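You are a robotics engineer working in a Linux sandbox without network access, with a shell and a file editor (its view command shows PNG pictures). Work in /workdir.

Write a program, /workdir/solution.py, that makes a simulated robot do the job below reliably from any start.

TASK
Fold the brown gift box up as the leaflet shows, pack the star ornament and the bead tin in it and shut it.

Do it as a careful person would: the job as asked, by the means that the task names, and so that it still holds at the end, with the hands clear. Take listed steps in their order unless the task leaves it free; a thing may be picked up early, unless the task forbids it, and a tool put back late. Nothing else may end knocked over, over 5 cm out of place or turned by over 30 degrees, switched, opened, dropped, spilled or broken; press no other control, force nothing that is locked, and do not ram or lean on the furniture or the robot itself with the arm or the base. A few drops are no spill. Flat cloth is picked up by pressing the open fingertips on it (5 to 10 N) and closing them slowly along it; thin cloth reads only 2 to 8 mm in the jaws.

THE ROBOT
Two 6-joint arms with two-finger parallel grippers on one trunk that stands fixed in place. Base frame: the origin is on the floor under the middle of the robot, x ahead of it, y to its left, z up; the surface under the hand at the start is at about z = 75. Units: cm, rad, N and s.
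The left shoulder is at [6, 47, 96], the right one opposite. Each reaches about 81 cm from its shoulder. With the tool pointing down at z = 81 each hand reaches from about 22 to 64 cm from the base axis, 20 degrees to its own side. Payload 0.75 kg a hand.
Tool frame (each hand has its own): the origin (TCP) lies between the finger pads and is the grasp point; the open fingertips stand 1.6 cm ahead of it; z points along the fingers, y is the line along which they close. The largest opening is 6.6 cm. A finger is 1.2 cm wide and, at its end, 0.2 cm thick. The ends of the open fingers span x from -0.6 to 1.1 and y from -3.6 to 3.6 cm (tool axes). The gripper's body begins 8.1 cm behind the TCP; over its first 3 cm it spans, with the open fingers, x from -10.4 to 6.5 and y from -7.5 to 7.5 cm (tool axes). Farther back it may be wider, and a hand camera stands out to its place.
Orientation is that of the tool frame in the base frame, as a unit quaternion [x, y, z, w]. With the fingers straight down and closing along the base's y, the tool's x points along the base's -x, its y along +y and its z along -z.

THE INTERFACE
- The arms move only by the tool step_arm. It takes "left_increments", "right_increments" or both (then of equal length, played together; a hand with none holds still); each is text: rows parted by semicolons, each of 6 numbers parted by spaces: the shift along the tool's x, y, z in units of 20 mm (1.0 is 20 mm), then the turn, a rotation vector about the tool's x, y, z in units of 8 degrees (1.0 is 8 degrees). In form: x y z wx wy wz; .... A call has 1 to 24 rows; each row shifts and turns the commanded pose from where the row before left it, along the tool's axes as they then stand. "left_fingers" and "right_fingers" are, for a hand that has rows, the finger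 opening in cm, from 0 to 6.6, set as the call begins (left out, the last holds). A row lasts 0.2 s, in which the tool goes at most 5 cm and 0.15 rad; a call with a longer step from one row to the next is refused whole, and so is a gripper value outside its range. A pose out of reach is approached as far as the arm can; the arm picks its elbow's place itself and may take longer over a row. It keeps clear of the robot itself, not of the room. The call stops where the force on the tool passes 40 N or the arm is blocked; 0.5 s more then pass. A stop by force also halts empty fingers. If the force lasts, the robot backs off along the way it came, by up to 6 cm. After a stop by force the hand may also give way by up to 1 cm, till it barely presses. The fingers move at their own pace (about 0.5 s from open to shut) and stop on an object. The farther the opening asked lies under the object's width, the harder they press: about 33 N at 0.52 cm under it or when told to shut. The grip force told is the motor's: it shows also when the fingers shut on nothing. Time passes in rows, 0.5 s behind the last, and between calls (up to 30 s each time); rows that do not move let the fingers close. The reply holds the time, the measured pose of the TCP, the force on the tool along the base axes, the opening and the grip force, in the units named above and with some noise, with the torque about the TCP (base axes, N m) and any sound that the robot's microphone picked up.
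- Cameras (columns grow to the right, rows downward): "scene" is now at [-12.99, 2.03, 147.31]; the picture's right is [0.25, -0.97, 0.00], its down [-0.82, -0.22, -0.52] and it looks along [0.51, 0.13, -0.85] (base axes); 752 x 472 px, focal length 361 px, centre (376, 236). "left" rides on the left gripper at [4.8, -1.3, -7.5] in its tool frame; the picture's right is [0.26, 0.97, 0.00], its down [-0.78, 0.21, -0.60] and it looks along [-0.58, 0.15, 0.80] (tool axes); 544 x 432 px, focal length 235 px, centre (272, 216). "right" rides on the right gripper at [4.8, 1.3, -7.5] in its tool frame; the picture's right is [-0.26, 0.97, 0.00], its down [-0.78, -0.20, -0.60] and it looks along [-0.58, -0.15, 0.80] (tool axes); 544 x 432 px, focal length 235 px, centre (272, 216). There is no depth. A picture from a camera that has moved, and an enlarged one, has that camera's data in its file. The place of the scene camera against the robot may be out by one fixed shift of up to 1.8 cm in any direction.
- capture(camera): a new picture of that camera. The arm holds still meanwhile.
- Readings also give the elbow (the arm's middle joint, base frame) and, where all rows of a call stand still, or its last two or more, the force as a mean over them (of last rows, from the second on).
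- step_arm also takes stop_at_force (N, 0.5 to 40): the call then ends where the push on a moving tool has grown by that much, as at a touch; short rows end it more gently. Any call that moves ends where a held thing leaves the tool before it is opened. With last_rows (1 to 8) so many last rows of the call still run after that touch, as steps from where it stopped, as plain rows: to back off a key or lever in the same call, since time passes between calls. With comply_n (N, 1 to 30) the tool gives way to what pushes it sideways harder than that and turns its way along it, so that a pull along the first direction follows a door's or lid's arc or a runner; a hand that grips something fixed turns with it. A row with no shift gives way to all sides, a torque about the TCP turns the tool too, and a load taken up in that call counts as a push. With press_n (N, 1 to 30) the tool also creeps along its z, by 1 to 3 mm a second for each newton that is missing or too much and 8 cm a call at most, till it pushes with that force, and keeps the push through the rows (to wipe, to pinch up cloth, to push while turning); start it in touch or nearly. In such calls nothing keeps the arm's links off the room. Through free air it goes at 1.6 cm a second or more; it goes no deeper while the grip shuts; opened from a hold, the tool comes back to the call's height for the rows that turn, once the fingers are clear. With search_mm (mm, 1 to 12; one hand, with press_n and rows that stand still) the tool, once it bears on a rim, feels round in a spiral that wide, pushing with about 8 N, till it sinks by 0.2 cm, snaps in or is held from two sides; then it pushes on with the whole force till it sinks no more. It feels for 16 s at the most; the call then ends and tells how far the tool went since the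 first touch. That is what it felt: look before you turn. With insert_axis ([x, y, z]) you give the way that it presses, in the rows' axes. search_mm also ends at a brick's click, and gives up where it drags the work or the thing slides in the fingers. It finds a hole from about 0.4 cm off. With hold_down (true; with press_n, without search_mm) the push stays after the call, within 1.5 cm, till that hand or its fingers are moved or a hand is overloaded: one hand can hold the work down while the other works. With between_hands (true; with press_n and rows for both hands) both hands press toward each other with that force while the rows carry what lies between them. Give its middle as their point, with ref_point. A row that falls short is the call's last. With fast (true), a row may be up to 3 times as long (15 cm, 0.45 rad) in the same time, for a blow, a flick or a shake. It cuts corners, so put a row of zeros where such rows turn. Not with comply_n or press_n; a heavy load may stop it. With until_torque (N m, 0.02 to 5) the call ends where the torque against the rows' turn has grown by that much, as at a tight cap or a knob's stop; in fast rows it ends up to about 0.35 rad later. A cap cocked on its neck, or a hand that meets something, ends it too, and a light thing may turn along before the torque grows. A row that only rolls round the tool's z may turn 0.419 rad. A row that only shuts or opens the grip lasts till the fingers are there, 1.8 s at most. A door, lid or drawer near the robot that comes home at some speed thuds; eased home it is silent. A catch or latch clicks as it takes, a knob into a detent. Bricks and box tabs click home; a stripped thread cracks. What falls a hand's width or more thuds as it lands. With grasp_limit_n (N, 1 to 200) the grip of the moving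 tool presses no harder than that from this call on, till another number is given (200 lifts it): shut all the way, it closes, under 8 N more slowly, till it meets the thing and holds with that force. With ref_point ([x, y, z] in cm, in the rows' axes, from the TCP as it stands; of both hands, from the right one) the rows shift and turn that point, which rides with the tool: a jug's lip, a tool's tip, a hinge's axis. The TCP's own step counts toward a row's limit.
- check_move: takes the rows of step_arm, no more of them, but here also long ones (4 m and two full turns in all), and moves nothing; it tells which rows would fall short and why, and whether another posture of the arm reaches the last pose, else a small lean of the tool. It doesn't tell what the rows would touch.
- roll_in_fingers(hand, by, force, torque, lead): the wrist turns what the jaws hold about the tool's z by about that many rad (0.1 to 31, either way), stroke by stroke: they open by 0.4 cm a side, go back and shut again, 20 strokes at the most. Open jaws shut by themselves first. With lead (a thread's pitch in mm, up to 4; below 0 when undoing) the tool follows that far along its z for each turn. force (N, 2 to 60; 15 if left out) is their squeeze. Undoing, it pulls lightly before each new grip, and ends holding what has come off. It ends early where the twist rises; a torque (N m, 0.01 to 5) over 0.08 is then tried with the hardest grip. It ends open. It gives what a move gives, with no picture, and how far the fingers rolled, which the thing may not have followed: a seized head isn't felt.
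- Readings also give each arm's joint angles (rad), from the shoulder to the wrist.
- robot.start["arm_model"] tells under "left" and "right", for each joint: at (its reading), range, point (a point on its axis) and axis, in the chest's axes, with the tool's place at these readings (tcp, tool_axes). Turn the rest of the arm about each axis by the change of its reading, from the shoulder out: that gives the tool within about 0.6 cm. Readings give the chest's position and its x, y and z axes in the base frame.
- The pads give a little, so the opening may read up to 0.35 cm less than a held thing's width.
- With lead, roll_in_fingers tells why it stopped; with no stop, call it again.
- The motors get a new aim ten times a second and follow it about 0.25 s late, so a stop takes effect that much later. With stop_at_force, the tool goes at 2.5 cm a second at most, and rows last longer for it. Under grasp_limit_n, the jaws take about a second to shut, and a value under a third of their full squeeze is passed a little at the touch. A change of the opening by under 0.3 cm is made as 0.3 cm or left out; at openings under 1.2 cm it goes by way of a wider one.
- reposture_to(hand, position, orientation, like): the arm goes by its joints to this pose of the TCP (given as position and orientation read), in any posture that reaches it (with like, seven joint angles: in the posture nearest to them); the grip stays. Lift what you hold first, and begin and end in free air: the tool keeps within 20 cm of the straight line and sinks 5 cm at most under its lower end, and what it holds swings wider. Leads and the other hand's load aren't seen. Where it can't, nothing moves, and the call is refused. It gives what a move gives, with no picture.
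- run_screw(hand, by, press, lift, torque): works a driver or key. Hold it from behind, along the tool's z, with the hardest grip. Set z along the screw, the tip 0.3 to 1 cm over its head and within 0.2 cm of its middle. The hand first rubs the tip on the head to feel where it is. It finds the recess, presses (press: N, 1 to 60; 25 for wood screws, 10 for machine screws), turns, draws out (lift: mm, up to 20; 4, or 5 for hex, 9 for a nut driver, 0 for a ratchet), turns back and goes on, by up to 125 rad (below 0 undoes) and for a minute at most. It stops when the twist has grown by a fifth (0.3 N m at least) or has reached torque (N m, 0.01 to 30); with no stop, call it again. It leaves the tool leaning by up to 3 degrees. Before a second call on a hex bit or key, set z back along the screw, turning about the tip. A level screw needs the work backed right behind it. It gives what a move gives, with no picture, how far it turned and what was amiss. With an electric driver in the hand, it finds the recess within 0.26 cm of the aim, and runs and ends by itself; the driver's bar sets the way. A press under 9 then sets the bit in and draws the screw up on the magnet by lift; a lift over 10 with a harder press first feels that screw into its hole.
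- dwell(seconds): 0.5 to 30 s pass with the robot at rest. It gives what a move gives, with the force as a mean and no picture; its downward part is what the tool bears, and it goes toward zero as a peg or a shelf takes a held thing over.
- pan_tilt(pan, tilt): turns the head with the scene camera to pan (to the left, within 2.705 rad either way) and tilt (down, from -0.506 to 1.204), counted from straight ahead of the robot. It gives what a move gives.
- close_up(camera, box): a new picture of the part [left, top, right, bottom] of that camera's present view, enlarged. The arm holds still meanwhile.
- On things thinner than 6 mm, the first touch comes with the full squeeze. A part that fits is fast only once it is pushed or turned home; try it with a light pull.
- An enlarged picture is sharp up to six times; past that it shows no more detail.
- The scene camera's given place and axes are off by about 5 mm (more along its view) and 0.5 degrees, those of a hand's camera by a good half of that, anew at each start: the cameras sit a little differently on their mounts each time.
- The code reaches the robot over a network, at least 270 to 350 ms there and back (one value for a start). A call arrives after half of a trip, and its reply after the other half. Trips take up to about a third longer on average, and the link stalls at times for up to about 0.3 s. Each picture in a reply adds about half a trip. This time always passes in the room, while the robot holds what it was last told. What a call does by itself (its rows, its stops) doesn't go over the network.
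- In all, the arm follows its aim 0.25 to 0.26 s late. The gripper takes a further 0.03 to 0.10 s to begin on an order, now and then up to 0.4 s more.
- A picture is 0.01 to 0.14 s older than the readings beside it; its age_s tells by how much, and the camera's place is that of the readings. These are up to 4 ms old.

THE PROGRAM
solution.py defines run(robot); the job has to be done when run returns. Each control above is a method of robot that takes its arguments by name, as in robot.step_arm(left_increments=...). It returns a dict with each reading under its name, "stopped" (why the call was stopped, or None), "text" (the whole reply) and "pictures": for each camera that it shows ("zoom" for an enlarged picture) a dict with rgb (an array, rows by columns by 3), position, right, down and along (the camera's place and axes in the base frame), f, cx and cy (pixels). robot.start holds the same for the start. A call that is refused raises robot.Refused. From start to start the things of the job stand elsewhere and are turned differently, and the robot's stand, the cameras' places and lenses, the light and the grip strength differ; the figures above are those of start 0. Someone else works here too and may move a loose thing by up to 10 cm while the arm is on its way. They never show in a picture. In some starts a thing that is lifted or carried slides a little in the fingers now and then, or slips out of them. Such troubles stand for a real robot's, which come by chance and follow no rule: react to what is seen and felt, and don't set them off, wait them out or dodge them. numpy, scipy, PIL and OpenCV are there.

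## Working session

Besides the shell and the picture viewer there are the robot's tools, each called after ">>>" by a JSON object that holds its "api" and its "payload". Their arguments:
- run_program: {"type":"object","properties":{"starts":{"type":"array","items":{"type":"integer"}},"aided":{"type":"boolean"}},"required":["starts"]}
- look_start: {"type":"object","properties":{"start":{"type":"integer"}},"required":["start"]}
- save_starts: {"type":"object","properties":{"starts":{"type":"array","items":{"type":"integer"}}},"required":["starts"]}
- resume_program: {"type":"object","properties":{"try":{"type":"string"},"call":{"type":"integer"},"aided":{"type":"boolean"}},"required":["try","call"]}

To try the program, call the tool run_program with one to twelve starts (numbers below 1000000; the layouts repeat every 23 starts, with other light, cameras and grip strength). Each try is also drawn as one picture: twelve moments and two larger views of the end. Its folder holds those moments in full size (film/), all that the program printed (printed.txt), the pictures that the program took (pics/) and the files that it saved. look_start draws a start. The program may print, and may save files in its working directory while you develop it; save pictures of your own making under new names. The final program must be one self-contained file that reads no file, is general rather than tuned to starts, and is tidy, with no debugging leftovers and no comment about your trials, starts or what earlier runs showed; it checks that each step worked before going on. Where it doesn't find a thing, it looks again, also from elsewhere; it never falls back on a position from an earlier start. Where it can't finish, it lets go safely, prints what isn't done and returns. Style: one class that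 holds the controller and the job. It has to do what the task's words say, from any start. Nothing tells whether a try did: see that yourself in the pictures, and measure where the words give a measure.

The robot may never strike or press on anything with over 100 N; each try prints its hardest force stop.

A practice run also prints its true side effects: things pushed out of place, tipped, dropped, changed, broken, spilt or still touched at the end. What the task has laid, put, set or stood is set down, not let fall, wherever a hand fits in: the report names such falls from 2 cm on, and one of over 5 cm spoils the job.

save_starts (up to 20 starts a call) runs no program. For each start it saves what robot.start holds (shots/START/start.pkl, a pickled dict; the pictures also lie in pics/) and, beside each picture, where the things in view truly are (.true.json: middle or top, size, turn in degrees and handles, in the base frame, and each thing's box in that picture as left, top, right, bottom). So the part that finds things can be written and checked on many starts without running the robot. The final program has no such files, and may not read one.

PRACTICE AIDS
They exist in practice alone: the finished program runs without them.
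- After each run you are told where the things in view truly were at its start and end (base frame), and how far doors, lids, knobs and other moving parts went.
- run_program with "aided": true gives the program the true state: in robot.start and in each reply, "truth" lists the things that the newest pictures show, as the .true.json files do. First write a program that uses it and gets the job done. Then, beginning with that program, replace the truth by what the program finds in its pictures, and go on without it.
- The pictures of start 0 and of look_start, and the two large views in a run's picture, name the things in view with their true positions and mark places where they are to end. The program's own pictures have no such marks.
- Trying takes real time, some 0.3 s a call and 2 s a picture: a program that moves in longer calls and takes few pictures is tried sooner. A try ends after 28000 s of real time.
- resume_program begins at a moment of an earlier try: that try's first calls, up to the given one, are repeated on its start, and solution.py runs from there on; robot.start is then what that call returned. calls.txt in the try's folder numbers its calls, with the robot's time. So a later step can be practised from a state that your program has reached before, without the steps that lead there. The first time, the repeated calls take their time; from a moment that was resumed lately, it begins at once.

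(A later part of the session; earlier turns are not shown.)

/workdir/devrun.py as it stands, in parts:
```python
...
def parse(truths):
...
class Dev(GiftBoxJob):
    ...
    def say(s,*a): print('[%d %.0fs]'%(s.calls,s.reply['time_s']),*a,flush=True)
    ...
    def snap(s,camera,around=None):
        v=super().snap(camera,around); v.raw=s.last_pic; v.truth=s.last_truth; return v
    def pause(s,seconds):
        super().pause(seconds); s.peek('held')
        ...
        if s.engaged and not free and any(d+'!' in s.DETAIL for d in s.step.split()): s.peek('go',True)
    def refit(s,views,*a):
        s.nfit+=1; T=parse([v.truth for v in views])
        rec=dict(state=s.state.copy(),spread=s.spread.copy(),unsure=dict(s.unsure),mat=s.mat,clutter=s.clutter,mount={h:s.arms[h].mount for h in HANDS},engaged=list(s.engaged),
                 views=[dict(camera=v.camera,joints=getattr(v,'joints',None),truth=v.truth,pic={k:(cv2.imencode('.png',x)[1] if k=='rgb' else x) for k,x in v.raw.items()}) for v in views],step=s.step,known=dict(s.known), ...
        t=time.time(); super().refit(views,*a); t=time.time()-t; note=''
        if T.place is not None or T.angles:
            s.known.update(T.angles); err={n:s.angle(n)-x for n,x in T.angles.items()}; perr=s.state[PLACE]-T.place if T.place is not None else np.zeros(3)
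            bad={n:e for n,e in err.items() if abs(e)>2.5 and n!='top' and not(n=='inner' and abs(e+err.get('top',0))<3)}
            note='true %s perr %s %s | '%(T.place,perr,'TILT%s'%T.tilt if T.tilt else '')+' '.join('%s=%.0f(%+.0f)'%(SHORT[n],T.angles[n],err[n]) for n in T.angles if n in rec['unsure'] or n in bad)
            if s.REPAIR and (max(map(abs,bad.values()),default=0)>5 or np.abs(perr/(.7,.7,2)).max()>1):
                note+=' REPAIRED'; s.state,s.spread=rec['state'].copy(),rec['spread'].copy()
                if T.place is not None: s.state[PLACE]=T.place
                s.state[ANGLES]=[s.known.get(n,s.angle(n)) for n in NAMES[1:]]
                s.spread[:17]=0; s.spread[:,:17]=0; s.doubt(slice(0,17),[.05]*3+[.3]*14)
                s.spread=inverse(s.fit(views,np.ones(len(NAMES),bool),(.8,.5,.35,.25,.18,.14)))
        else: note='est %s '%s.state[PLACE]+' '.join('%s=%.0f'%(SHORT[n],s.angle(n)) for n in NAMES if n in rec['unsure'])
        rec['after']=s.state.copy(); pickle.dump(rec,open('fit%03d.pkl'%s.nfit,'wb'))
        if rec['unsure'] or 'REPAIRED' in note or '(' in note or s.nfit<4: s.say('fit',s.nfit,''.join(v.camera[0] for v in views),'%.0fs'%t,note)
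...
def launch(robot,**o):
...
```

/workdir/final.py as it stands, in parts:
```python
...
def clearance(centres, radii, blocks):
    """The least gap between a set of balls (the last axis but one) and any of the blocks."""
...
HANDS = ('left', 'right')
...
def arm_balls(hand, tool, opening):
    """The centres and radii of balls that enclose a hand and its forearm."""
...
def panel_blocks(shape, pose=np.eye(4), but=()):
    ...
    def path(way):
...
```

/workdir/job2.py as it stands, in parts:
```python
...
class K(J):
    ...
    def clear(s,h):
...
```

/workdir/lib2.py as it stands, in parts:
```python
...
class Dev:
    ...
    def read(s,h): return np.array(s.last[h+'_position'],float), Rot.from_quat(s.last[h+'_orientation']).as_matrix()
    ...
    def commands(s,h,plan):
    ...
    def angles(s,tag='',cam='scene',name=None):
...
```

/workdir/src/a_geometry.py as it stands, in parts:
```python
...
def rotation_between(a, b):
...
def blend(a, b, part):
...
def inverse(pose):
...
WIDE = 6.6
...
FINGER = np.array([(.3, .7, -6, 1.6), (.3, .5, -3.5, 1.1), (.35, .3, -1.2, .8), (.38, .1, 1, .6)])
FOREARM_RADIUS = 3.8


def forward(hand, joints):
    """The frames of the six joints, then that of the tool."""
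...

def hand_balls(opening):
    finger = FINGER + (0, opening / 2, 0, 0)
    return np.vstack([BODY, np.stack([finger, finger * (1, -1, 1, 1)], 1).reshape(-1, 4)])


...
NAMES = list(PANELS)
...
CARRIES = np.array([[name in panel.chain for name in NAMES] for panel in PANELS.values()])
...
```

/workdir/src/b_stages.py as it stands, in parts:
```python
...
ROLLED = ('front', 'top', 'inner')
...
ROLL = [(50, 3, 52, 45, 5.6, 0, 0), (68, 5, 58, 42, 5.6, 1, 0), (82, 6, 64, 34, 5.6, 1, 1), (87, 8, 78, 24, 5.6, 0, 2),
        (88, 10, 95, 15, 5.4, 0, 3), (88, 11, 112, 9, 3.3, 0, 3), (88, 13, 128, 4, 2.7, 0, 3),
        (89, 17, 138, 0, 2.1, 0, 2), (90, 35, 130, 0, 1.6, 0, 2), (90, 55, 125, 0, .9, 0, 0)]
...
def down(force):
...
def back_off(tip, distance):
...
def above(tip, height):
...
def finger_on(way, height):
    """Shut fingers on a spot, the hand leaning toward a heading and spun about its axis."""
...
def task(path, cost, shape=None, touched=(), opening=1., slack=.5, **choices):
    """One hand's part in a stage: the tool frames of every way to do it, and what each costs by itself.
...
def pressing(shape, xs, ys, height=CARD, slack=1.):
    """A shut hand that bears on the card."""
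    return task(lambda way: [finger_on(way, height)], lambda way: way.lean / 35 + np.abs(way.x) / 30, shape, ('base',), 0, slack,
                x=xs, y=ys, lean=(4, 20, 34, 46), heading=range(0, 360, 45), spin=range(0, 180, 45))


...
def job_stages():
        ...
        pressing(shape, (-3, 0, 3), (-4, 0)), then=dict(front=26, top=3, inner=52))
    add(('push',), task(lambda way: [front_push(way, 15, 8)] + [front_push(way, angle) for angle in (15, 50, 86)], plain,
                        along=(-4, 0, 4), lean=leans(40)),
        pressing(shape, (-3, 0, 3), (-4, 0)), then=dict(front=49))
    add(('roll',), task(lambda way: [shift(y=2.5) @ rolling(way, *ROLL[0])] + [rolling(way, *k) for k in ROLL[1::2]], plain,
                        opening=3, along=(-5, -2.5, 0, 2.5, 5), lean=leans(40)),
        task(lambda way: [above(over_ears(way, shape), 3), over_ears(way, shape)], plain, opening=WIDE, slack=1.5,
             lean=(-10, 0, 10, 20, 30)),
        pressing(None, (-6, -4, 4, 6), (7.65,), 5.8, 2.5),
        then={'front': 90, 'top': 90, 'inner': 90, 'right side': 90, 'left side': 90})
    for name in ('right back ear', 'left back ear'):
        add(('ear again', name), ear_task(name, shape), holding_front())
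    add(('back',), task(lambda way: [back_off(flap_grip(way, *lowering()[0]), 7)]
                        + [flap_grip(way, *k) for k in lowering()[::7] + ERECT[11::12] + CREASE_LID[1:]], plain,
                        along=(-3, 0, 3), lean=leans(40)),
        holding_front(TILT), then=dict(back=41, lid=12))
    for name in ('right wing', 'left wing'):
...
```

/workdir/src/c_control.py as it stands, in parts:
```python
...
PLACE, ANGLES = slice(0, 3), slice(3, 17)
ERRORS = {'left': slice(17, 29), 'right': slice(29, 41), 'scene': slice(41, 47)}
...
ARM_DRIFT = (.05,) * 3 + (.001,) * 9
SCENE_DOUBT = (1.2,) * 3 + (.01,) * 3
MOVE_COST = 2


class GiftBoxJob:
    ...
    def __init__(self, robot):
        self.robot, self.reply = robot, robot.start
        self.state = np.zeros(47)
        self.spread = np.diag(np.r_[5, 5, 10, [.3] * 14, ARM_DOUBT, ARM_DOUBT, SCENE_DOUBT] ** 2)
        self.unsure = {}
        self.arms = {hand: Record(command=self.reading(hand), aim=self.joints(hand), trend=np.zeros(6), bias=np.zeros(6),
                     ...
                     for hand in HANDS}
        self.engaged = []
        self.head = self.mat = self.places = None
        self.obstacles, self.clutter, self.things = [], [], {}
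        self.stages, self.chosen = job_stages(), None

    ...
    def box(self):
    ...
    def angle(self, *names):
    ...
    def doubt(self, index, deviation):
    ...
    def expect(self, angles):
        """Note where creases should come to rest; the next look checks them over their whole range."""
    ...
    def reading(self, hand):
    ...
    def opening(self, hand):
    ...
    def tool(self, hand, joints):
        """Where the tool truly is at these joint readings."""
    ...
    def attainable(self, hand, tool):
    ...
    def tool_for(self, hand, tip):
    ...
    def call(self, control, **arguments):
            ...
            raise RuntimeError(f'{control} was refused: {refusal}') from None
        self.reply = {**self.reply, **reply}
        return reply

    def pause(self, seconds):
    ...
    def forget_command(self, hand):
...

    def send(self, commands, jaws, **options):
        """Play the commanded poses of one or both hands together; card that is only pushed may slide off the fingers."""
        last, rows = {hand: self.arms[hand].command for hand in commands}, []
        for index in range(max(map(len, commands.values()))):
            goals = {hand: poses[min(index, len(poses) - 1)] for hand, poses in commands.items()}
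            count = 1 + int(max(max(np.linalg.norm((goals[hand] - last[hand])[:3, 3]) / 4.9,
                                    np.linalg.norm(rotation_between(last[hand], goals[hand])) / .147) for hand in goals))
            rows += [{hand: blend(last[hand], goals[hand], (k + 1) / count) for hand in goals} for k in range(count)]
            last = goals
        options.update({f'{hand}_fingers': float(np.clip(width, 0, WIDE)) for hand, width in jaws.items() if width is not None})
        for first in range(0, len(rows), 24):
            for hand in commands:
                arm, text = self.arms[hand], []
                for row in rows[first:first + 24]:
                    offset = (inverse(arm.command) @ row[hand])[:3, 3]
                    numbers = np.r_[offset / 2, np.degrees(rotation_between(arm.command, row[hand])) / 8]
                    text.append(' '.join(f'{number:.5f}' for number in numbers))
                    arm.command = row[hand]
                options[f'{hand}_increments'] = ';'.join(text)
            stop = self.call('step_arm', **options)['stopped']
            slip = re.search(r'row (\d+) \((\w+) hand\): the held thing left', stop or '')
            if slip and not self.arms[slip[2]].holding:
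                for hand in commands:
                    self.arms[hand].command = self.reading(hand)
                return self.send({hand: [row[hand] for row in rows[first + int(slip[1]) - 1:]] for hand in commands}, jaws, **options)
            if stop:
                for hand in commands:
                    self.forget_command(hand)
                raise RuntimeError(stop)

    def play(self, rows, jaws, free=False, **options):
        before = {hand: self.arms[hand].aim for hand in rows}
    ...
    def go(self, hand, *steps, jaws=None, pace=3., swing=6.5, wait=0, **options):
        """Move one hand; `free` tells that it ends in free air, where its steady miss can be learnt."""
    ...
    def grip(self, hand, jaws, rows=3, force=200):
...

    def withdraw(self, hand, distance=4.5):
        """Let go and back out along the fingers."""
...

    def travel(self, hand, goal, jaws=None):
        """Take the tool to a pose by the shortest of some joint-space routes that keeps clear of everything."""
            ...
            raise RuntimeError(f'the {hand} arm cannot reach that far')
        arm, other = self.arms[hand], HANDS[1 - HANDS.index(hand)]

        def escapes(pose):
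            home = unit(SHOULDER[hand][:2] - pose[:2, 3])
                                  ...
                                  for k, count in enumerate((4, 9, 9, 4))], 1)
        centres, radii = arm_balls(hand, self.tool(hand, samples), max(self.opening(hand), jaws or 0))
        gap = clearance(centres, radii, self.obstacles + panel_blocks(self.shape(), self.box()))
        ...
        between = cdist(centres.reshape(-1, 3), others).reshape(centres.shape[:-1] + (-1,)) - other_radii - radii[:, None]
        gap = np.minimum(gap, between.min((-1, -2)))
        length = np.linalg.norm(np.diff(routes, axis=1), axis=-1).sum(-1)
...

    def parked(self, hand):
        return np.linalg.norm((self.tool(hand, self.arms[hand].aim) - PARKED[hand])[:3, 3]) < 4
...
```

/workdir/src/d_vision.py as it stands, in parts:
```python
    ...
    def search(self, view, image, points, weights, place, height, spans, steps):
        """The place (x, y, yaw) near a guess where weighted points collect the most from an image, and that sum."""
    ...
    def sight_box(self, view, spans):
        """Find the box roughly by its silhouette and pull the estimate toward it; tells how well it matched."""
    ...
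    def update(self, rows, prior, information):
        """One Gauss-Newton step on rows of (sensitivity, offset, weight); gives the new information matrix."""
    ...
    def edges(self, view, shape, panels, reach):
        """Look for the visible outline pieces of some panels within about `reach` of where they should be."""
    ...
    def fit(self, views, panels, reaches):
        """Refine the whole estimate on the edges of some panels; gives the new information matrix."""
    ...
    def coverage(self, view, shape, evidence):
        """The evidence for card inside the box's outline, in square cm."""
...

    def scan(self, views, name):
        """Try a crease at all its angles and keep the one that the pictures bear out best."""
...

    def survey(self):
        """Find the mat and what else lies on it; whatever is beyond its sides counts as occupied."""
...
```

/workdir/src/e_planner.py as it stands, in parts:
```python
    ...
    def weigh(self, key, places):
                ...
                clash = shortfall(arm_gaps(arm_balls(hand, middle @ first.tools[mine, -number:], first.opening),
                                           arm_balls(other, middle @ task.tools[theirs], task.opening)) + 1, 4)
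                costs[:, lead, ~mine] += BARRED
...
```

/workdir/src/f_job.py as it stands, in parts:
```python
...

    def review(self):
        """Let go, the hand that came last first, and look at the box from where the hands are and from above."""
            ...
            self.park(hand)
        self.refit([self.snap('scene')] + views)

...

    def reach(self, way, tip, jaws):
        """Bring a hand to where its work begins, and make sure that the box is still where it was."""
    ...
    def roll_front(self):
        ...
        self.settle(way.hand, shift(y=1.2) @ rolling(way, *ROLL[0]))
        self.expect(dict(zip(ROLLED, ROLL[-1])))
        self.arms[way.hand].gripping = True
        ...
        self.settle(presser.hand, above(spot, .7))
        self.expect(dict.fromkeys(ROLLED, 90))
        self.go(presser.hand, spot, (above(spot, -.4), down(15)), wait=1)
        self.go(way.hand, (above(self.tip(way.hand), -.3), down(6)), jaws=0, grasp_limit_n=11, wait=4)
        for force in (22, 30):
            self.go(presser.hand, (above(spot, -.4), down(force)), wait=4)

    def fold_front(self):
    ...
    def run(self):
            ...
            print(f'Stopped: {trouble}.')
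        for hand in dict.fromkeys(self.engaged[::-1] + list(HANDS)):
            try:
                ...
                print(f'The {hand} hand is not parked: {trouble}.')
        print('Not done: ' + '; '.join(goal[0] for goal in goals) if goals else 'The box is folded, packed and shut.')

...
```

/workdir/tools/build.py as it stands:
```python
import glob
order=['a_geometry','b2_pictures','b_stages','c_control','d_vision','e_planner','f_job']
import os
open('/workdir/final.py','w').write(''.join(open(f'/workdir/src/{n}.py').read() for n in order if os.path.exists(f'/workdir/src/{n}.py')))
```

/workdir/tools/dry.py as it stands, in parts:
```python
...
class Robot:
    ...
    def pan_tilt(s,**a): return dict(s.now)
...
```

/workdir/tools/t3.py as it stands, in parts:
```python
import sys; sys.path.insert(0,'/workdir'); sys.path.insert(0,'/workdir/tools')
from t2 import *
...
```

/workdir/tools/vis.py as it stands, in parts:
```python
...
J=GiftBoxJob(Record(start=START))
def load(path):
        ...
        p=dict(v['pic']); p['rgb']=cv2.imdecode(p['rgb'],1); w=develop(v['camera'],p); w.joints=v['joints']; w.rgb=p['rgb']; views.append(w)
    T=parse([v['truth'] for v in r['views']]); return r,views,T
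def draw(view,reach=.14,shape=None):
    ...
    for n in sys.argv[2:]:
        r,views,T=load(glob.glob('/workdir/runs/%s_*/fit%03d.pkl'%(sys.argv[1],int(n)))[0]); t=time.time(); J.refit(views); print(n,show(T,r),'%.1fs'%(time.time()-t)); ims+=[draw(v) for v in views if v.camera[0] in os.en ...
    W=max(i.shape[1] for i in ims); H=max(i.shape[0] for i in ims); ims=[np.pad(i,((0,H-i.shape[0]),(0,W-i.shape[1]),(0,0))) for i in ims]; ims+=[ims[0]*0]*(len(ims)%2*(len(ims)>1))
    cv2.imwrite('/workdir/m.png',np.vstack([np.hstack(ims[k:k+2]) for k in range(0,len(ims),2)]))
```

```bash
cd /workdir && python - <<'EOF'
p='src/d_vision.py'; s=open(p).read()
a=s.index("    def scan("); b=s.index("    def survey(")
s=s[:a]+'''    def scan(self, views):
        """Try the unsure creases at all their angles, from how they should be and from how they were; keep the best."""
        names, expected = [name for name in NAMES if name in self.unsure], self.shape()
        evidence = [self.evidence(view) for view in views]

        def support(creases, shape):
            panels = CARRIES[:, [NAMES.index(name) for name in creases]].any(1)
            total = -sum(min(abs(shape[name] - expected[name]), 20) for name in names) / 10
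            for view, image in zip(views, evidence):
                found = self.edges(view, shape, panels, .12)
                total += (found.size * found.open * (found.strength - .3)).sum() + .5 * self.coverage(view, shape, image)
            return total

        def improve(shape):
            for name in [name for name in names if name != 'top'] * min(len(names), 2):
                shape = max(({**shape, name: angle} for angle in np.arange(-12, 126, 2.5)), key=partial(support, [name]))
            return shape

        starts = [expected, {**expected, **self.unsure}][:len(names)]
        self.state[ANGLES] = list(max(map(improve, starts), key=partial(support, names)).values())

    def refit(self, views, released=False):
        """Bring the estimate up to date from pictures taken while the box lay still, held or released."""
        self.doubt(PLACE, (1, 1, 3))
        self.doubt(ANGLES, [12. if name in self.unsure else 1.5 for name in NAMES[1:]])
        for view in views:
            if view.camera == 'scene':
                self.sight_box(view, (13, 13, 24))
            else:
                self.doubt(ERRORS[view.camera], ARM_DRIFT)
        if released and self.unsure:
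            self.fit(views, ~CARRIES[:, [NAMES.index(name) for name in self.unsure]].any(1), (.5, .3, .2))
            self.scan(views)
            self.unsure = {}
        self.spread = inverse(self.fit(views, np.ones(len(NAMES), bool), (.5, .35, .25, .18, .14, .14)))

'''+s[b:]
open(p,'w').write(s)
p='src/f_job.py'; s=open(p).read()
s=s.replace("self.refit([self.snap('scene')] + views)","self.refit([self.snap('scene')] + views, released=True)")
open(p,'w').write(s)

p='src/c_control.py'; s=open(p).read()
a=s.index("    def send("); b=s.index("    def play(")
s=s[:a]+'''    def send(self, commands, jaws, **options):
        """Play the commanded poses of one or both hands together; card that is only pushed may slide off the fingers."""
        last, rows = {hand: self.arms[hand].command for hand in commands}, []
        for index in range(max(map(len, commands.values()))):
            goals = {hand: poses[min(index, len(poses) - 1)] for hand, poses in commands.items()}
            count = 1 + int(max(max(np.linalg.norm((goals[hand] - last[hand])[:3, 3]) / 4.9,
                                    np.linalg.norm(rotation_between(last[hand], goals[hand])) / .147) for hand in goals))
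            rows += [{hand: blend(last[hand], goals[hand], (k + 1) / count) for hand in goals} for k in range(count)]
            last = goals
        options.update({f'{hand}_fingers': float(np.clip(width, 0, WIDE)) for hand, width in jaws.items() if width is not None})
        for first in range(0, len(rows), 24):
            for hand in commands:
                poses = [row[hand] for row in rows[first:first + 24]]
                options[f'{hand}_increments'] = increments([self.arms[hand].command] + poses)
                self.arms[hand].command = poses[-1]
            reply = self.call('step_arm', **options)
            slip = re.search(r'row (\\d+) \\((\\w+) hand\\): the held thing left', reply['stopped'] or '')
            if slip and not self.arms[slip[2]].holding:
                for hand in commands:
                    self.arms[hand].command = self.reading(hand)
                return self.send({hand: [row[hand] for row in rows[first + int(slip[1]) - 1:]] for hand in commands}, jaws, **options)
            halted = [hand for hand in commands if reply['stopped'] or f'{hand} hand out of reach' in reply['text']]
            for hand in halted:
                self.forget_command(hand)
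            if halted:
                raise RuntimeError(reply['stopped'] or 'a move fell short')

'''+s[b:]
a=s.index("        gap = np.minimum(gap, between.min((-1, -2)))"); b=s.index("    def parked(")
s=s[:a]+'''        between = between.min((-1, -2)) - ARM_GUARD
        gap = np.minimum(gap, between)
        length = np.linalg.norm(np.diff(routes, axis=1), axis=-1).sum(-1)
        for best in np.argsort(length + .1 * (np.maximum(0, 3 - gap) ** 2).sum(-1) + 5 * np.maximum(0, 1 - gap.min(-1)))[:12]:
            if between[best].min() > 2 or self.allowed(hand, samples[best, 2:]):
                break
        else:
            raise RuntimeError(f'the {other} arm is in the way')
        rows = [joints for a, b in zip(routes[best], routes[best, 1:])
                for joints in np.linspace(a, b, int(np.ceil(np.linalg.norm((b - a) * (1.5, 1.5, 1.2, 1, 1, 1)) / .125 - .01)) + 1)[1:]]
        self.play({hand: [(joints, np.zeros(3)) for joints in rows or [end]]}, {hand: jaws}, free=True)

    def allowed(self, hand, path):
        """Whether the robot's own guard lets a hand pass through these joint angles."""
        arm = self.arms[hand]
        rows = increments([arm.command, *forward(hand, path - arm.bias)[-1]])
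        try:
            return 'other arm' not in self.robot.check_move(**{f'{hand}_increments': rows})['text']
        except self.robot.Refused:
            return False

'''+s[b:]
s=s.replace("MOVE_COST = 2\n","MOVE_COST = 2\n")
open(p,'w').write(s)
p='src/a_geometry.py'; s=open(p).read()
s=s.replace("FOREARM_RADIUS = 3.8\n","FOREARM_RADIUS = 3.8\nARM_GUARD = 1.5  # the robot lets the balls of two arms come no nearer\n")
s=s.replace('''def hand_balls(''','''def increments(poses):
    """The rows of step_arm that lead from each pose to the next."""
    rows = (np.r_[(inverse(a) @ b)[:3, 3] / 2, np.degrees(rotation_between(a, b)) / 8] for a, b in zip(poses, poses[1:]))
    return ';'.join(' '.join(f'{number:.5f}' for number in row) for row in rows)


def hand_balls(''')
open(p,'w').write(s)
p='src/e_planner.py'; s=open(p).read()
s=s.replace("task.opening)) + 1, 4)","task.opening)) - ARM_GUARD, 3.5)")
open(p,'w').write(s)
p='devrun.py'; s=open(p).read()
s=s.replace("def refit(s,views,*a):","def refit(s,views,released=False):").replace("args=a)","released=released)").replace("super().refit(views,*a)","super().refit(views,released)")
s=s.replace("    def pause(s,seconds):","    def allowed(s,*a):\n        s.calls+=1; ok=super().allowed(*a)\n        if not ok: s.say('route refused')\n        return ok\n    def pause(s,seconds):")
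open(p,'w').write(s)
p='tools/vis.py'; s=open(p).read()
s=s.replace("J.refit(views);","J.refit(views,r.get('released',True));").replace("k=1.6","k=float(os.environ.get('K',1))")
open(p,'w').write(s)
EOF
python tools/build.py; python tools/vis.py 059 5 7 9 18 21 23 25 28 33 36 39 42 45 48; cat tools/dry.py; grep -n "check_move" runs/061_start0/calls.txt | head -2
```

```text
5 [ 0.2 -0.1  0.2] Rs=20(-2) 0.4s
7 [ 0.2 -0.   0.2] Rs=33(-2) 0.4s
9 [ 0.2 -0.1  0.2] Rs=78(-2) 0.4s
18 [-0.   0.2 -0.3] Rb=87(+1) 0.5s
21 [-0.2  0.2 -0. ] Rw=1(+3) Lb=86(+2) 0.5s
23 [-0.   0.2 -0.6] inner=13(-0) Rw=1(+4) Lb=86(+3) 0.4s
25 [-0.1  0.2  0.1] inner=28(-1) Rw=1(+4) Lb=86(+4) 0.4s
28 [ 0.   0.2 -0. ] Rf=86(+1) Rw=1(+4) Lb=86(+5) 0.5s
33 [0.1 0.1 0.2] Lf=86(+1) 0.5s
36 [ 0.   0.1 -0. ] front=26(-0) inner=51(+1) Rw=1(+3) 3.3s
39 [0.1 0.1 0. ] front=46(-4) inner=44(+11) Rw=1(+3) Ls=78(+3) Lw=1(-3) 0.6s
42 [0.  0.1 0.1] front=49(-0) inner=44(+13) Rw=1(+3) 0.6s
45 [0.1 0.  0. ] front=52(-8) inner=76(+2) Rs=79(+3) Rw=1(+4) Ls=79(+11) 3.3s
48 [ 0.1  0.1 -0.5] front=56(-13) inner=60(+126) Rw=1(+4) Ls=79(+4) 3.5s
"""kinematic dry run of final.py with perfect vision: python tools/dry.py starts..."""
import sys,pickle,json,time,os; sys.path.insert(0,'/workdir')
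os.environ['OMP_NUM_THREADS']=os.environ['OPENBLAS_NUM_THREADS']='1'
import numpy as np
from final import *
np.set_printoptions(precision=1,suppress=True,linewidth=200)
def truth(s):
    T={}
    for c in ('scene','left','right'):
        t=json.load(open(f'/workdir/shots/{s}/pics/000_{c}.true.json'))
        for k in (t if isinstance(t,list) else t['things']): T[k['name']]=k
    return T
class Robot:
    class Refused(Exception): pass
    def __init__(s,n):
        s.start=pickle.load(open(f'/workdir/shots/{n}/start.pkl','rb')); s.T=truth(n)
        s.now={k:v for k,v in s.start.items() if k!='pictures'}; s.now['text']='time_s'; s.now['stopped']=None; s.t=0; s.calls=0; s.pics=0
    def step_arm(s,**a):
        for h in HANDS:
            if h+'_increments' in a:
                p=np.array(s.now[h+'_position']); R=Rotation.from_quat(s.now[h+'_orientation']); rows=a[h+'_increments'].split(';'); assert len(rows)<=24
                for r in rows:
                    v=np.array(r.split(),float); assert np.linalg.norm(v[:3])<2.5 and np.linalg.norm(v[3:])*8<8.59
                    p=p+R.apply(2*v[:3]); R=R*Rotation.from_rotvec(np.radians(8*v[3:]))
                s.now[h+'_position']=p.tolist(); s.now[h+'_orientation']=R.as_quat().tolist()
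                if h+'_fingers' in a: assert 0<=a[h+'_fingers']<=6.6; s.now[h+'_opening']=max(.2,a[h+'_fingers'])
        s.t+=len(rows)*.2+.85; s.calls+=1; return dict(s.now)
    def capture(s,camera): s.t+=.5; s.pics+=1; return dict(s.now,pictures={camera:s.start['pictures'][camera]})
    def dwell(s,seconds): s.t+=seconds; s.calls+=1; return dict(s.now)
    def pan_tilt(s,**a): return dict(s.now)
V=os.environ.get('V')
class Dry(GiftBoxJob):
    def compensate(s,hand,joints,force):
        super().compensate(hand,joints,force); return forward(hand,joints)[-1]
    def snap(s,*a): s.robot.pics+=1
    def refit(s,*a): s.unsure.clear()
    def seize(s,hand,*a,**k): super().seize(hand,-1,9)
    def survey(s):
        if s.mat is None or not s.clutter:
            keep=s.state.copy(); s.state[PLACE]=0; super().survey(); s.state=keep
            T=s.robot.T; b=dict(centre=(np.array(T['bead tin']['centre'])+T['star ornament']['centre'])/2,yaw=T['bead tin']['yaw']); s.clutter=[block((-4.5,-9.5,-1),(4.5,9.5,2.4),shift(*b['centre'][:2],75)@rz(b['yaw']))]
            s.obstacles=s.clutter+s.obstacles
        return True
    def sight_box(s,*a):
        b=s.robot.T['brown gift box']; s.state[PLACE]=*b['centre'][:2],b['yaw']%360-180; return 1
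    def find_thing(s,name,view,guess,spans):
        if spans[0]==4: return Record(place=np.array(guess),height=75.3)
        t=s.robot.T[name]; return Record(place=np.array([*t['centre'][:2],t['yaw']]),height=75.6)
    def plan(s):
        t=time.time(); super().plan(); print(' plan %.0fs'%(time.time()-t),len(s.places),'mat',s.mat.ravel(),'box',s.state[PLACE]); s.worst=[]
    def begin(s,key,extra=0.):
        ways=super().begin(key,extra); c=s.weigh(key,s.state[None,PLACE])[0][0][ways[0].index]; s.worst.append((round(float(c),1),key))
        if V: print('  ',key,s.state[PLACE],'cost %.1f best %.1f'%(c,s.stages[key].table.min()),[' '.join(str(v) for k,v in vars(w).items() if k!='index') for w in ways])
        return ways
    def haul(s,hand,*a):
        p=s.state[PLACE].copy(); super().haul(hand,*a); s.hauls=getattr(s,'hauls',0)+1
        if V: print('   haul',hand,p,'->',s.state[PLACE])
if __name__=='__main__':
    for n in sys.argv[1:]:
        print('start',n); t=time.time(); r=Robot(int(n)); d=Dry(r); d.run()
        print(' robot time %.0f calls %d pics %d real %.0f hauls %d'%(r.t,r.calls,r.pics,time.time()-t,getattr(d,'hauls',0)),'worst',sorted(d.worst)[::-1][:5],flush=True)
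5:5 15.9 s check_move
6:6 16.3 s check_move
```

```bash
cd /workdir && cat > tools/t6.py <<'EOF'
import sys; sys.path.insert(0,'/workdir/tools')
from vis import *
r,views,T=load(glob.glob('/workdir/runs/%s_*/fit%03d.pkl'%(sys.argv[1],int(sys.argv[2])))[0]); print(J.unsure,{n:round(J.angle(n)) for n in J.unsure})
names=list(J.unsure); J.refit(views,r.get('released',True)); print({n:round(J.angle(n)) for n in names},{n:T.angles.get(n) for n in names})
panels=CARRIES[:,[NAMES.index(n) for n in names]].any(1); rows=[]
for shape in (J.shape(),{**J.shape(),**{n:T.angles[n] for n in names if n in T.angles}}):
    for v in views:
        f=J.edges(v,shape,panels,.12); print(v.camera,'edges %.1f of %.1f cover %.1f'%((f.size*f.open*(f.strength-.3)).sum(),(f.size*f.open).sum(),.5*J.coverage(v,shape,J.evidence(v))),end=' | ')
    print(); ims=[draw(v,shape=shape) for v in views]; H=max(i.shape[0] for i in ims); rows.append(np.hstack([np.pad(i,((0,H-i.shape[0]),(0,0),(0,0))) for i in ims]))
cv2.imwrite('/workdir/m.png',np.vstack(rows))
EOF
python tools/t6.py 059 48
```

```text
{'inner': np.float64(31.15262871835131), 'front': np.float64(43.74190494997968), 'top': np.float64(50.63323431069334)} {'inner': 125, 'front': 90, 'top': 55}
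{'inner': 119, 'front': 44, 'top': 65} {'inner': 59.7, 'front': 56.5, 'top': -1.1}
scene edges 20.2 of 53.2 cover 322.6 | left edges 13.0 of 34.9 cover 207.6 | right edges 3.0 of 17.0 cover 269.8 | 
scene edges -10.2 of 58.3 cover 318.7 | left edges 12.7 of 24.1 cover 208.6 | right edges 4.7 of 8.0 cover 271.7 | 
```

View /workdir/m.png

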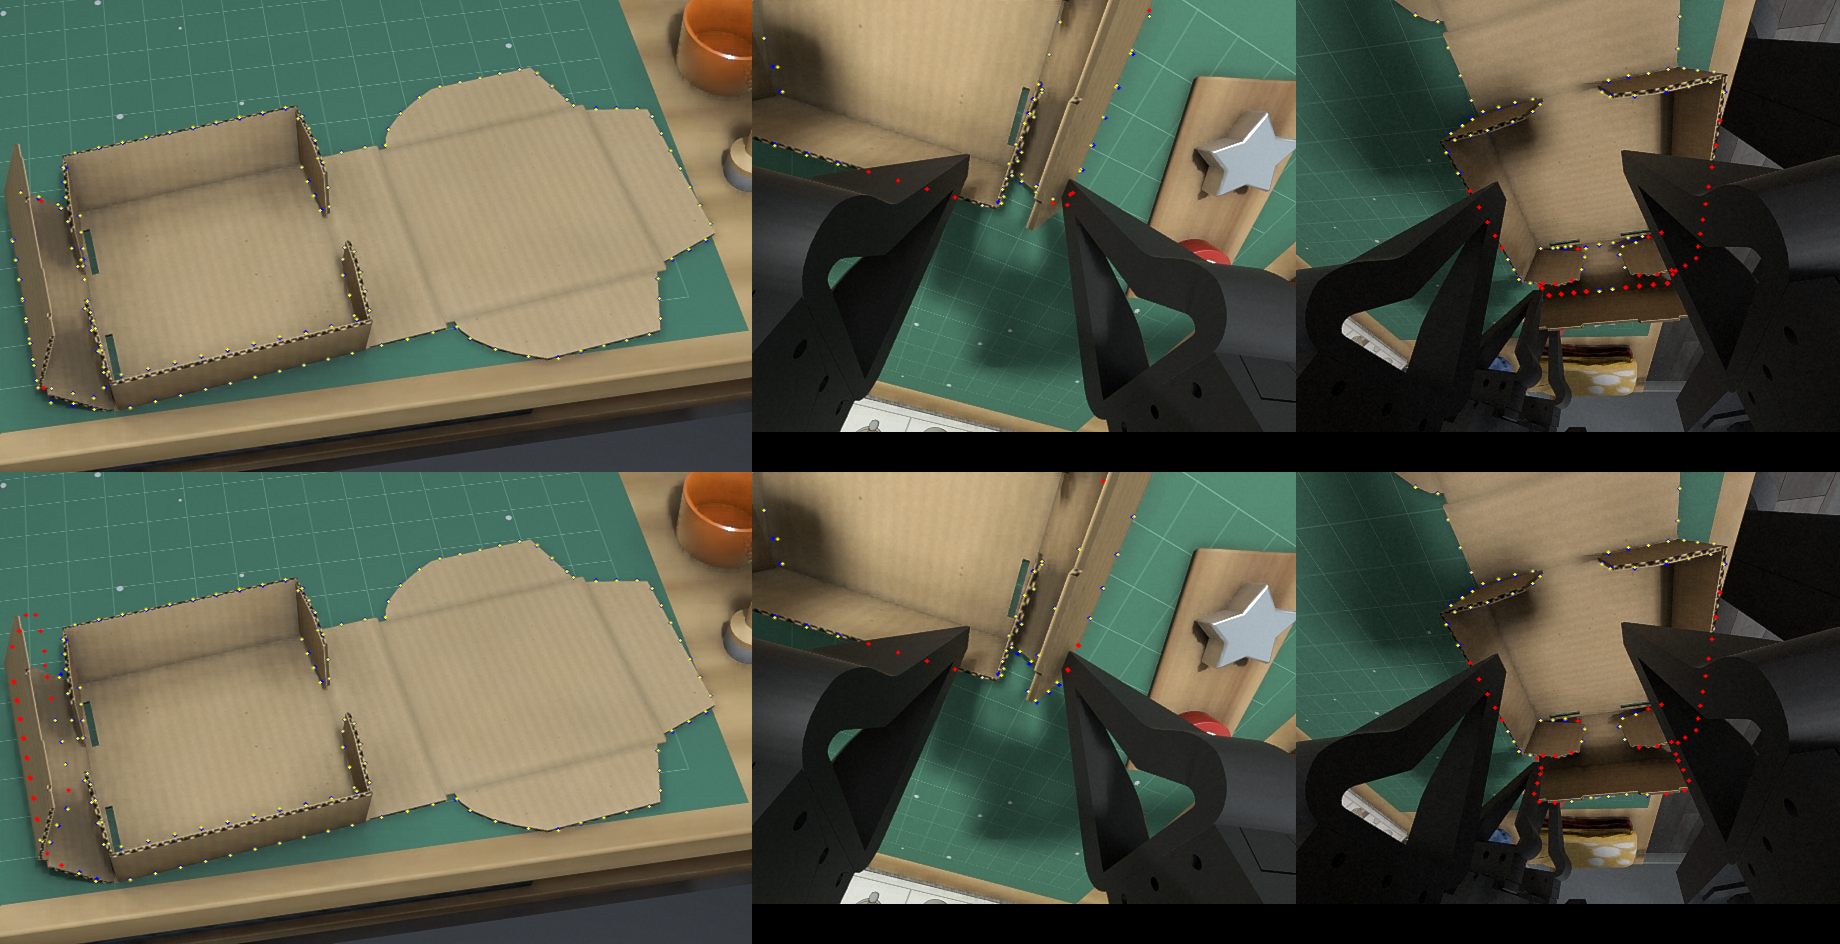

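```bash
cd /workdir && python - <<'EOF'
p='src/d_vision.py'; s=open(p).read()
s=s.replace("np.arange(-12, 126, 2.5)","np.arange(-12, 97, 2.5)").replace("[12. if name in self.unsure else 1.5 for name in NAMES[1:]]","[12. if name in self.unsure and name != 'top' else 1.5 for name in NAMES[1:]]")
open(p,'w').write(s)
p='devrun.py'; s=open(p).read()
s=s.replace("s.nfit+=1; T=parse([v.truth for v in views])","s.nfit+=1; T=parse([v.truth for v in views][::-1])")
open(p,'w').write(s)
p='tools/vis.py'; s=open(p).read()
s=s.replace("T=parse([v['truth'] for v in r['views']])","T=parse([v['truth'] for v in r['views']][::-1])")
open(p,'w').write(s)
p='tools/dry.py'; s=open(p).read()
s=s.replace("def refit(s,*a): s.unsure.clear()","def refit(s,*a,**k): s.unsure.clear()").replace("    def pan_tilt(","    def check_move(s,**a): return dict(text='')\n    def pan_tilt(")
open(p,'w').write(s)
EOF
python tools/build.py; python tools/vis.py 059 36 39 42 45 48; cat > solution.py <<'EOF'
import sys; sys.path.insert(0,'/workdir')
from devrun import launch
def run(robot):
    launch(robot,REPAIR=True,TRIES=2,resume='/workdir/runs/059_start0/ck314.pkl')
EOF
```

```text
36 [ 0.   0.1 -0. ] front=26(-0) inner=51(+1) Rw=1(+3) 2.9s
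39 [0.1 0.1 0. ] front=46(-4) inner=44(+11) Rw=1(+3) Ls=78(+3) Lw=1(-3) 0.6s
42 [0.  0.1 0.1] front=49(-0) inner=44(+13) Rw=1(+3) 0.5s
45 [0.1 0.1 0. ] front=52(-8) inner=71(+7) Rs=79(+3) Rw=1(+4) Ls=79(+11) 2.7s
48 [ 0.1  0.1 -0.6] front=57(-13) inner=60(+6) Rw=1(+4) Ls=79(+4) 2.8s
```

>>> {"api": "resume_program", "payload": {"try": "059_start0", "call": 314, "aided": true}}

```text
start 0: the program ran to its end; ended at 837 s after 48 calls; force stops 0; side effects: none; picture: runs/062_start0/film.png
truly, at the start (base frame, cm): brown gift box middle [42.7, -3.7, 75.1], turned 168.0 degrees; star ornament middle [35.1, 19.8, 76.4], turned -58.0 degrees; brown gift box inside top [42.7, -3.9, 75.3], turned 168.0 degrees; bead tin middle [43.7, 23.2, 76.4], turned -68.0 degrees; brown gift box right back ear middle [30.6, -12.1, 75.1], turned to 0.0 degrees (shut 90.0, open 0.0); ornament board middle [39.5, 21.5, 75.3], turned -68.0 degrees; brown gift box right side middle [32.7, -1.6, 75.1], turned to -0.0 degrees (shut 90.0, open 0.0); brown gift box right front ear middle [35.0, 8.9, 75.1], turned to -0.0 degrees (shut 90.0, open 0.0); brown gift box back wall middle [40.5, -14.2, 75.1], turned to -0.0 degrees (shut 90.0, open 0.0); brown gift box inner wall middle [46.1, 12.4, 75.1], turned to 0.0 degrees (shut 90.0, open 0.0); brown gift box right lid wing middle [29.4, -22.6, 75.1], turned to 0.0 degrees (shut 90.0, open 0.0); brown gift box wall top middle [45.5, 9.6, 75.1], turned to -0.0 degrees (shut 90.0, open 0.0); brown gift box front wall middle [44.9, 6.8, 75.1], turned to -0.0 degrees (shut 90.0, open 0.0); folded yellow t-shirt middle [40.0, 41.5, 78.1], turned -89.0 degrees; brown gift box lid middle [38.4, -24.2, 75.1], turned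 to 0.0 degrees (shut 90.0, open 0.0); folded red t-shirt middle [41.0, 41.9, 76.0], turned -91.0 degrees
truly, at the end (base frame, cm): brown gift box middle [36.1, -1.5, 75.2], turned -172.0 degrees; star ornament middle [35.1, 19.7, 76.4], turned -58.0 degrees; brown gift box inside top [36.1, -1.7, 75.3], turned -172.0 degrees; bead tin middle [43.7, 23.2, 76.4], turned -68.0 degrees; folded yellow t-shirt middle [40.0, 41.5, 78.1], turned -89.0 degrees; paint dabber middle [39.0, -39.5, 78.9], turned 90.0 degrees; folded red t-shirt middle [41.0, 41.9, 76.0], turned -91.0 degrees; brown gift box lid flap middle [40.3, -31.9, 75.2], turned to 0.2 degrees (shut 90.0, open 0.0); brown gift box right lid wing middle [29.9, -23.8, 75.2], turned to 1.0 degrees (shut 90.0, open 0.0); orange beaker middle [49.0, -41.0, 77.3], turned 90.0 degrees; brown gift box lid middle [39.0, -22.2, 75.1], turned to 0.0 degrees (shut 90.0, open 0.0); ornament board middle [39.5, 21.5, 75.3], turned -68.0 degrees; brown gift box right back ear middle [32.5, -10.1, 77.7], turned to 86.8 degrees (shut 90.0, open 0.0); brown gift box left lid wing middle [48.1, -21.3, 75.2], turned to 1.3 degrees (shut 90.0, open 0.0); brown gift box back wall middle [37.6, -12.1, 75.2], turned to -0.0 degrees (shut 90.0, open 0.0); brown gift box wall top middle [35.1, 6.3, 80.3], turned to 82.8 degrees (shut 90.0, open 0.0)
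truly, parts that move: brown gift box right back ear turns from 90 (shut) to 0 (open) degrees: 0 at the start, 0 to 91.5 on the way, 86.8 at the end; brown gift box right side turns from 90 (shut) to 0 (open) degrees: -0 at the start, -0 to 92 on the way, 90.8 at the end; brown gift box right front ear turns from 90 (shut) to 0 (open) degrees: -0 at the start, -0 to 90.2 on the way, 89.6 at the end; brown gift box back wall turns from 90 (shut) to 0 (open) degrees: -0 at the start, -1.3 to 0.1 on the way, -0 at the end; brown gift box inner wall turns from 90 (shut) to 0 (open) degrees: 0 at the start, 0 to 139.6 on the way, 96.3 at the end; brown gift box right lid wing turns from 90 (shut) to 0 (open) degrees: 0 at the start, 0 to 1 on the way, 1 at the end; brown gift box wall top turns from 90 (shut) to 0 (open) degrees: -0 at the start, -0 to 84.5 on the way, 82.8 at the end; brown gift box front wall turns from 90 (shut) to 0 (open) degrees: -0 at the start, -0 to 90.7 on the way, 89.5 at the end
[314 725s] GOAL fold the front up and roll it in lack 20 real 25
[314 725s] BEGIN roll [35.6 -1.5  9.1] cost 1.9 ['left 5 20 0', 'right 0 0', 'right -6 7.65 4 225 45 0']
[317 755s] fit 43 sr 0s true [35.6 -1.6  9. ] perr [0.  0.1 0.1]  | inner=44(+7) Rw=1(+3) Lw=1(-3) REPAIRED
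[329 775s] fit 44 l 0s true [35.4 -1.7  9. ] perr [-0.   0.2 -0. ]  | Rs=92(+2) Rf=88(-3) Rb=90(-4) Ls=92(+1) Lb=91(-5)
[341 796s] TEXT stopped in row 4 (left hand): the held thing left the tool; the commanded pose is now the measured one
[349 807s] fit 45 r 0s true [35.5 -1.8  9. ] perr [0.2 0.  0.2] TILT1 | front=91(-2) top=57(-2) inner=122(+7) Rs=92(+3) Rf=90(-4) Ls=92(-3) Lf=90(-4) REPAIRED
[356 818s] TEXT heard: click, click
[358 823s] TEXT right hand out of reach, approached as far as the arm can: row 7 (row 7: the arm would meet the other arm; sho
Stopped: a move fell short.
Not done: fold the front up and roll it in; fold the right back ear clear of the back; fold the left back ear clear of the back; fold the back up; fold the right wing in; fold the left wing in; fold the flap in; pack the star ornament; pack the bead tin; shut the lid
[362 837s] END real 82
```

```bash
cd /workdir && python - <<'EOF'
p='src/c_control.py'; s=open(p).read()
a=s.index("    def withdraw("); b=s.index("    def travel(")
s=s[:a]+'''    def elbow_room(self, hand, tools, opening):
        """How much nearer to the other arm a hand in these poses might come."""
        other = HANDS[1 - HANDS.index(hand)]
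        centres, radii = arm_balls(hand, tools, opening)
        others, other_radii = arm_balls(other, self.tool(other, self.arms[other].aim), self.opening(other))
        gaps = cdist(centres.reshape(-1, 3), others).reshape(centres.shape[:-1] + (-1,)) - other_radii - radii[:, None]
        return gaps.min((-1, -2)) - ARM_GUARD

    def withdraw(self, hand, distance=4.5):
        """Let go and back out along the fingers, as far as there is room."""
        arm = self.arms[hand]
        if hand not in self.engaged:
            return
        tip, jaws = self.tip(hand), max(2.5, self.opening(hand) + 1.6) if arm.gripping else None
        exits = [pose for pose in [back_off(tip, distance * part) for part in (1, .75, .5)] + [above(tip, 2)]
                 if self.attainable(hand, self.tool_for(hand, pose))]
        arm.gripping = arm.holding = False
        self.engaged.remove(hand)
        if exits:
            clear = max(exits, key=lambda pose: min(.5, self.elbow_room(hand, self.tool_for(hand, pose), jaws or 0)))
            self.go(hand, *[tip] * (2 if jaws else 1), clear, jaws=jaws, free=True)
        else:
            self.grip(hand, jaws)

'''+s[b:]
a=s.index("        centres, radii = arm_balls(hand, self.tool(hand, samples)"); b=s.index("        length = np.linalg.norm(np.diff(routes")
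s=s[:a]+'''        tools, opening = self.tool(hand, samples), max(self.opening(hand), jaws or 0)
        between = self.elbow_room(hand, tools, opening)
        gap = np.minimum(between, clearance(*arm_balls(hand, tools, opening), self.obstacles + panel_blocks(self.shape(), self.box())))
'''+s[b:]
s=s.replace("        arm, other = self.arms[hand], HANDS[1 - HANDS.index(hand)]\n\n        def escapes","        arm = self.arms[hand]\n\n        def escapes").replace("raise RuntimeError(f'the {other} arm is in the way')","raise RuntimeError(f'the {hand} arm has the other in its way')")
s=s.replace('''        self.reply = {**self.reply, **reply}
''','''        self.reply = {**self.reply, **reply}
        self.clicks += reply['text'].count('click')
''').replace("        self.engaged = []\n","        self.engaged, self.clicks = [], 0\n")
open(p,'w').write(s)

p='src/b_stages.py'; s=open(p).read()
s=s.replace("return task(lambda way: [finger_on(way, height)], lambda way: way.lean / 35 + np.abs(way.x) / 30, shape, ('base',), 0, slack,",
"return task(lambda way: [back_off(finger_on(way, height), 3), finger_on(way, height)],\n                lambda way: way.lean / 35 + np.abs(way.x) / 30, shape, ('base',), 0, slack,")
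s=s.replace("(7.65,), 5.8, 2.5)","(7.6,), 5.8, 2.5)")
open(p,'w').write(s)

p='src/f_job.py'; s=open(p).read()
a=s.index("    def review("); b=s.index("    def reach(")
s=s[:a]+'''    def attempt(self, aim, action, *arguments):
        try:
            action(*arguments)
        except RuntimeError as trouble:
            print(f'Trying to {aim}: {trouble}.')
            return False
        return True

    def let_go(self):
        for hand in self.engaged[::-1]:
            self.attempt('let go', self.withdraw, hand)

    def clear_away(self):
        for hand in HANDS * 2:
            self.attempt('clear away', self.park, hand)

    def review(self):
        """Let go, the hand that came last first, and look at the box from where the hands are and from above."""
        self.let_go()
        views = [self.snap(hand) for hand in HANDS if not self.parked(hand)]
        self.clear_away()
        self.refit([self.snap('scene')] + views, released=True)

    def insist(self, goal, lack, step, tries):
        """Do a step till the pictures show that nothing is lacking; each try earns a little leniency."""
        for tried in range(tries):
            if lack() <= 1.5 * min(tried, 3):
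                return True
            if not self.attempt(goal, step) and self.chosen:
                self.stages[self.chosen[0]].used[self.chosen[1]] += 1
            self.review()
        return lack() <= 4.5

'''+s[b:]
a=s.index("        for hand in dict.fromkeys(self.engaged[::-1]"); b=s.index("        print('Not done")
s=s[:a]+"        self.let_go()\n        self.clear_away()\n"+s[b:]
s=s.replace('''        for force in (22, 30):
            self.go(presser.hand, (above(spot, -.4), down(force)), wait=4)
''','''        for force in (22, 30, 35):
            self.go(presser.hand, (above(spot, -.4), down(force)), wait=4)
            if self.clicks and force > 22:
                return self.grip(way.hand, 2.5, 7)
''').replace('''        self.expect(dict.fromkeys(ROLLED, 90))
''','''        self.expect(dict.fromkeys(ROLLED, 90))
        self.clicks = 0
''').replace("self.expect(dict(zip(ROLLED, ROLL[-1])))","self.expect(dict(zip(ROLLED, ROLL[-1])))")
open(p,'w').write(s)
p='devrun.py'; s=open(p).read()
s=s.replace("if s.REPAIR and (max(","if s.REPAIR and released and (max(")
open(p,'w').write(s)
EOF
python tools/build.py
```

```text
(no output)
```

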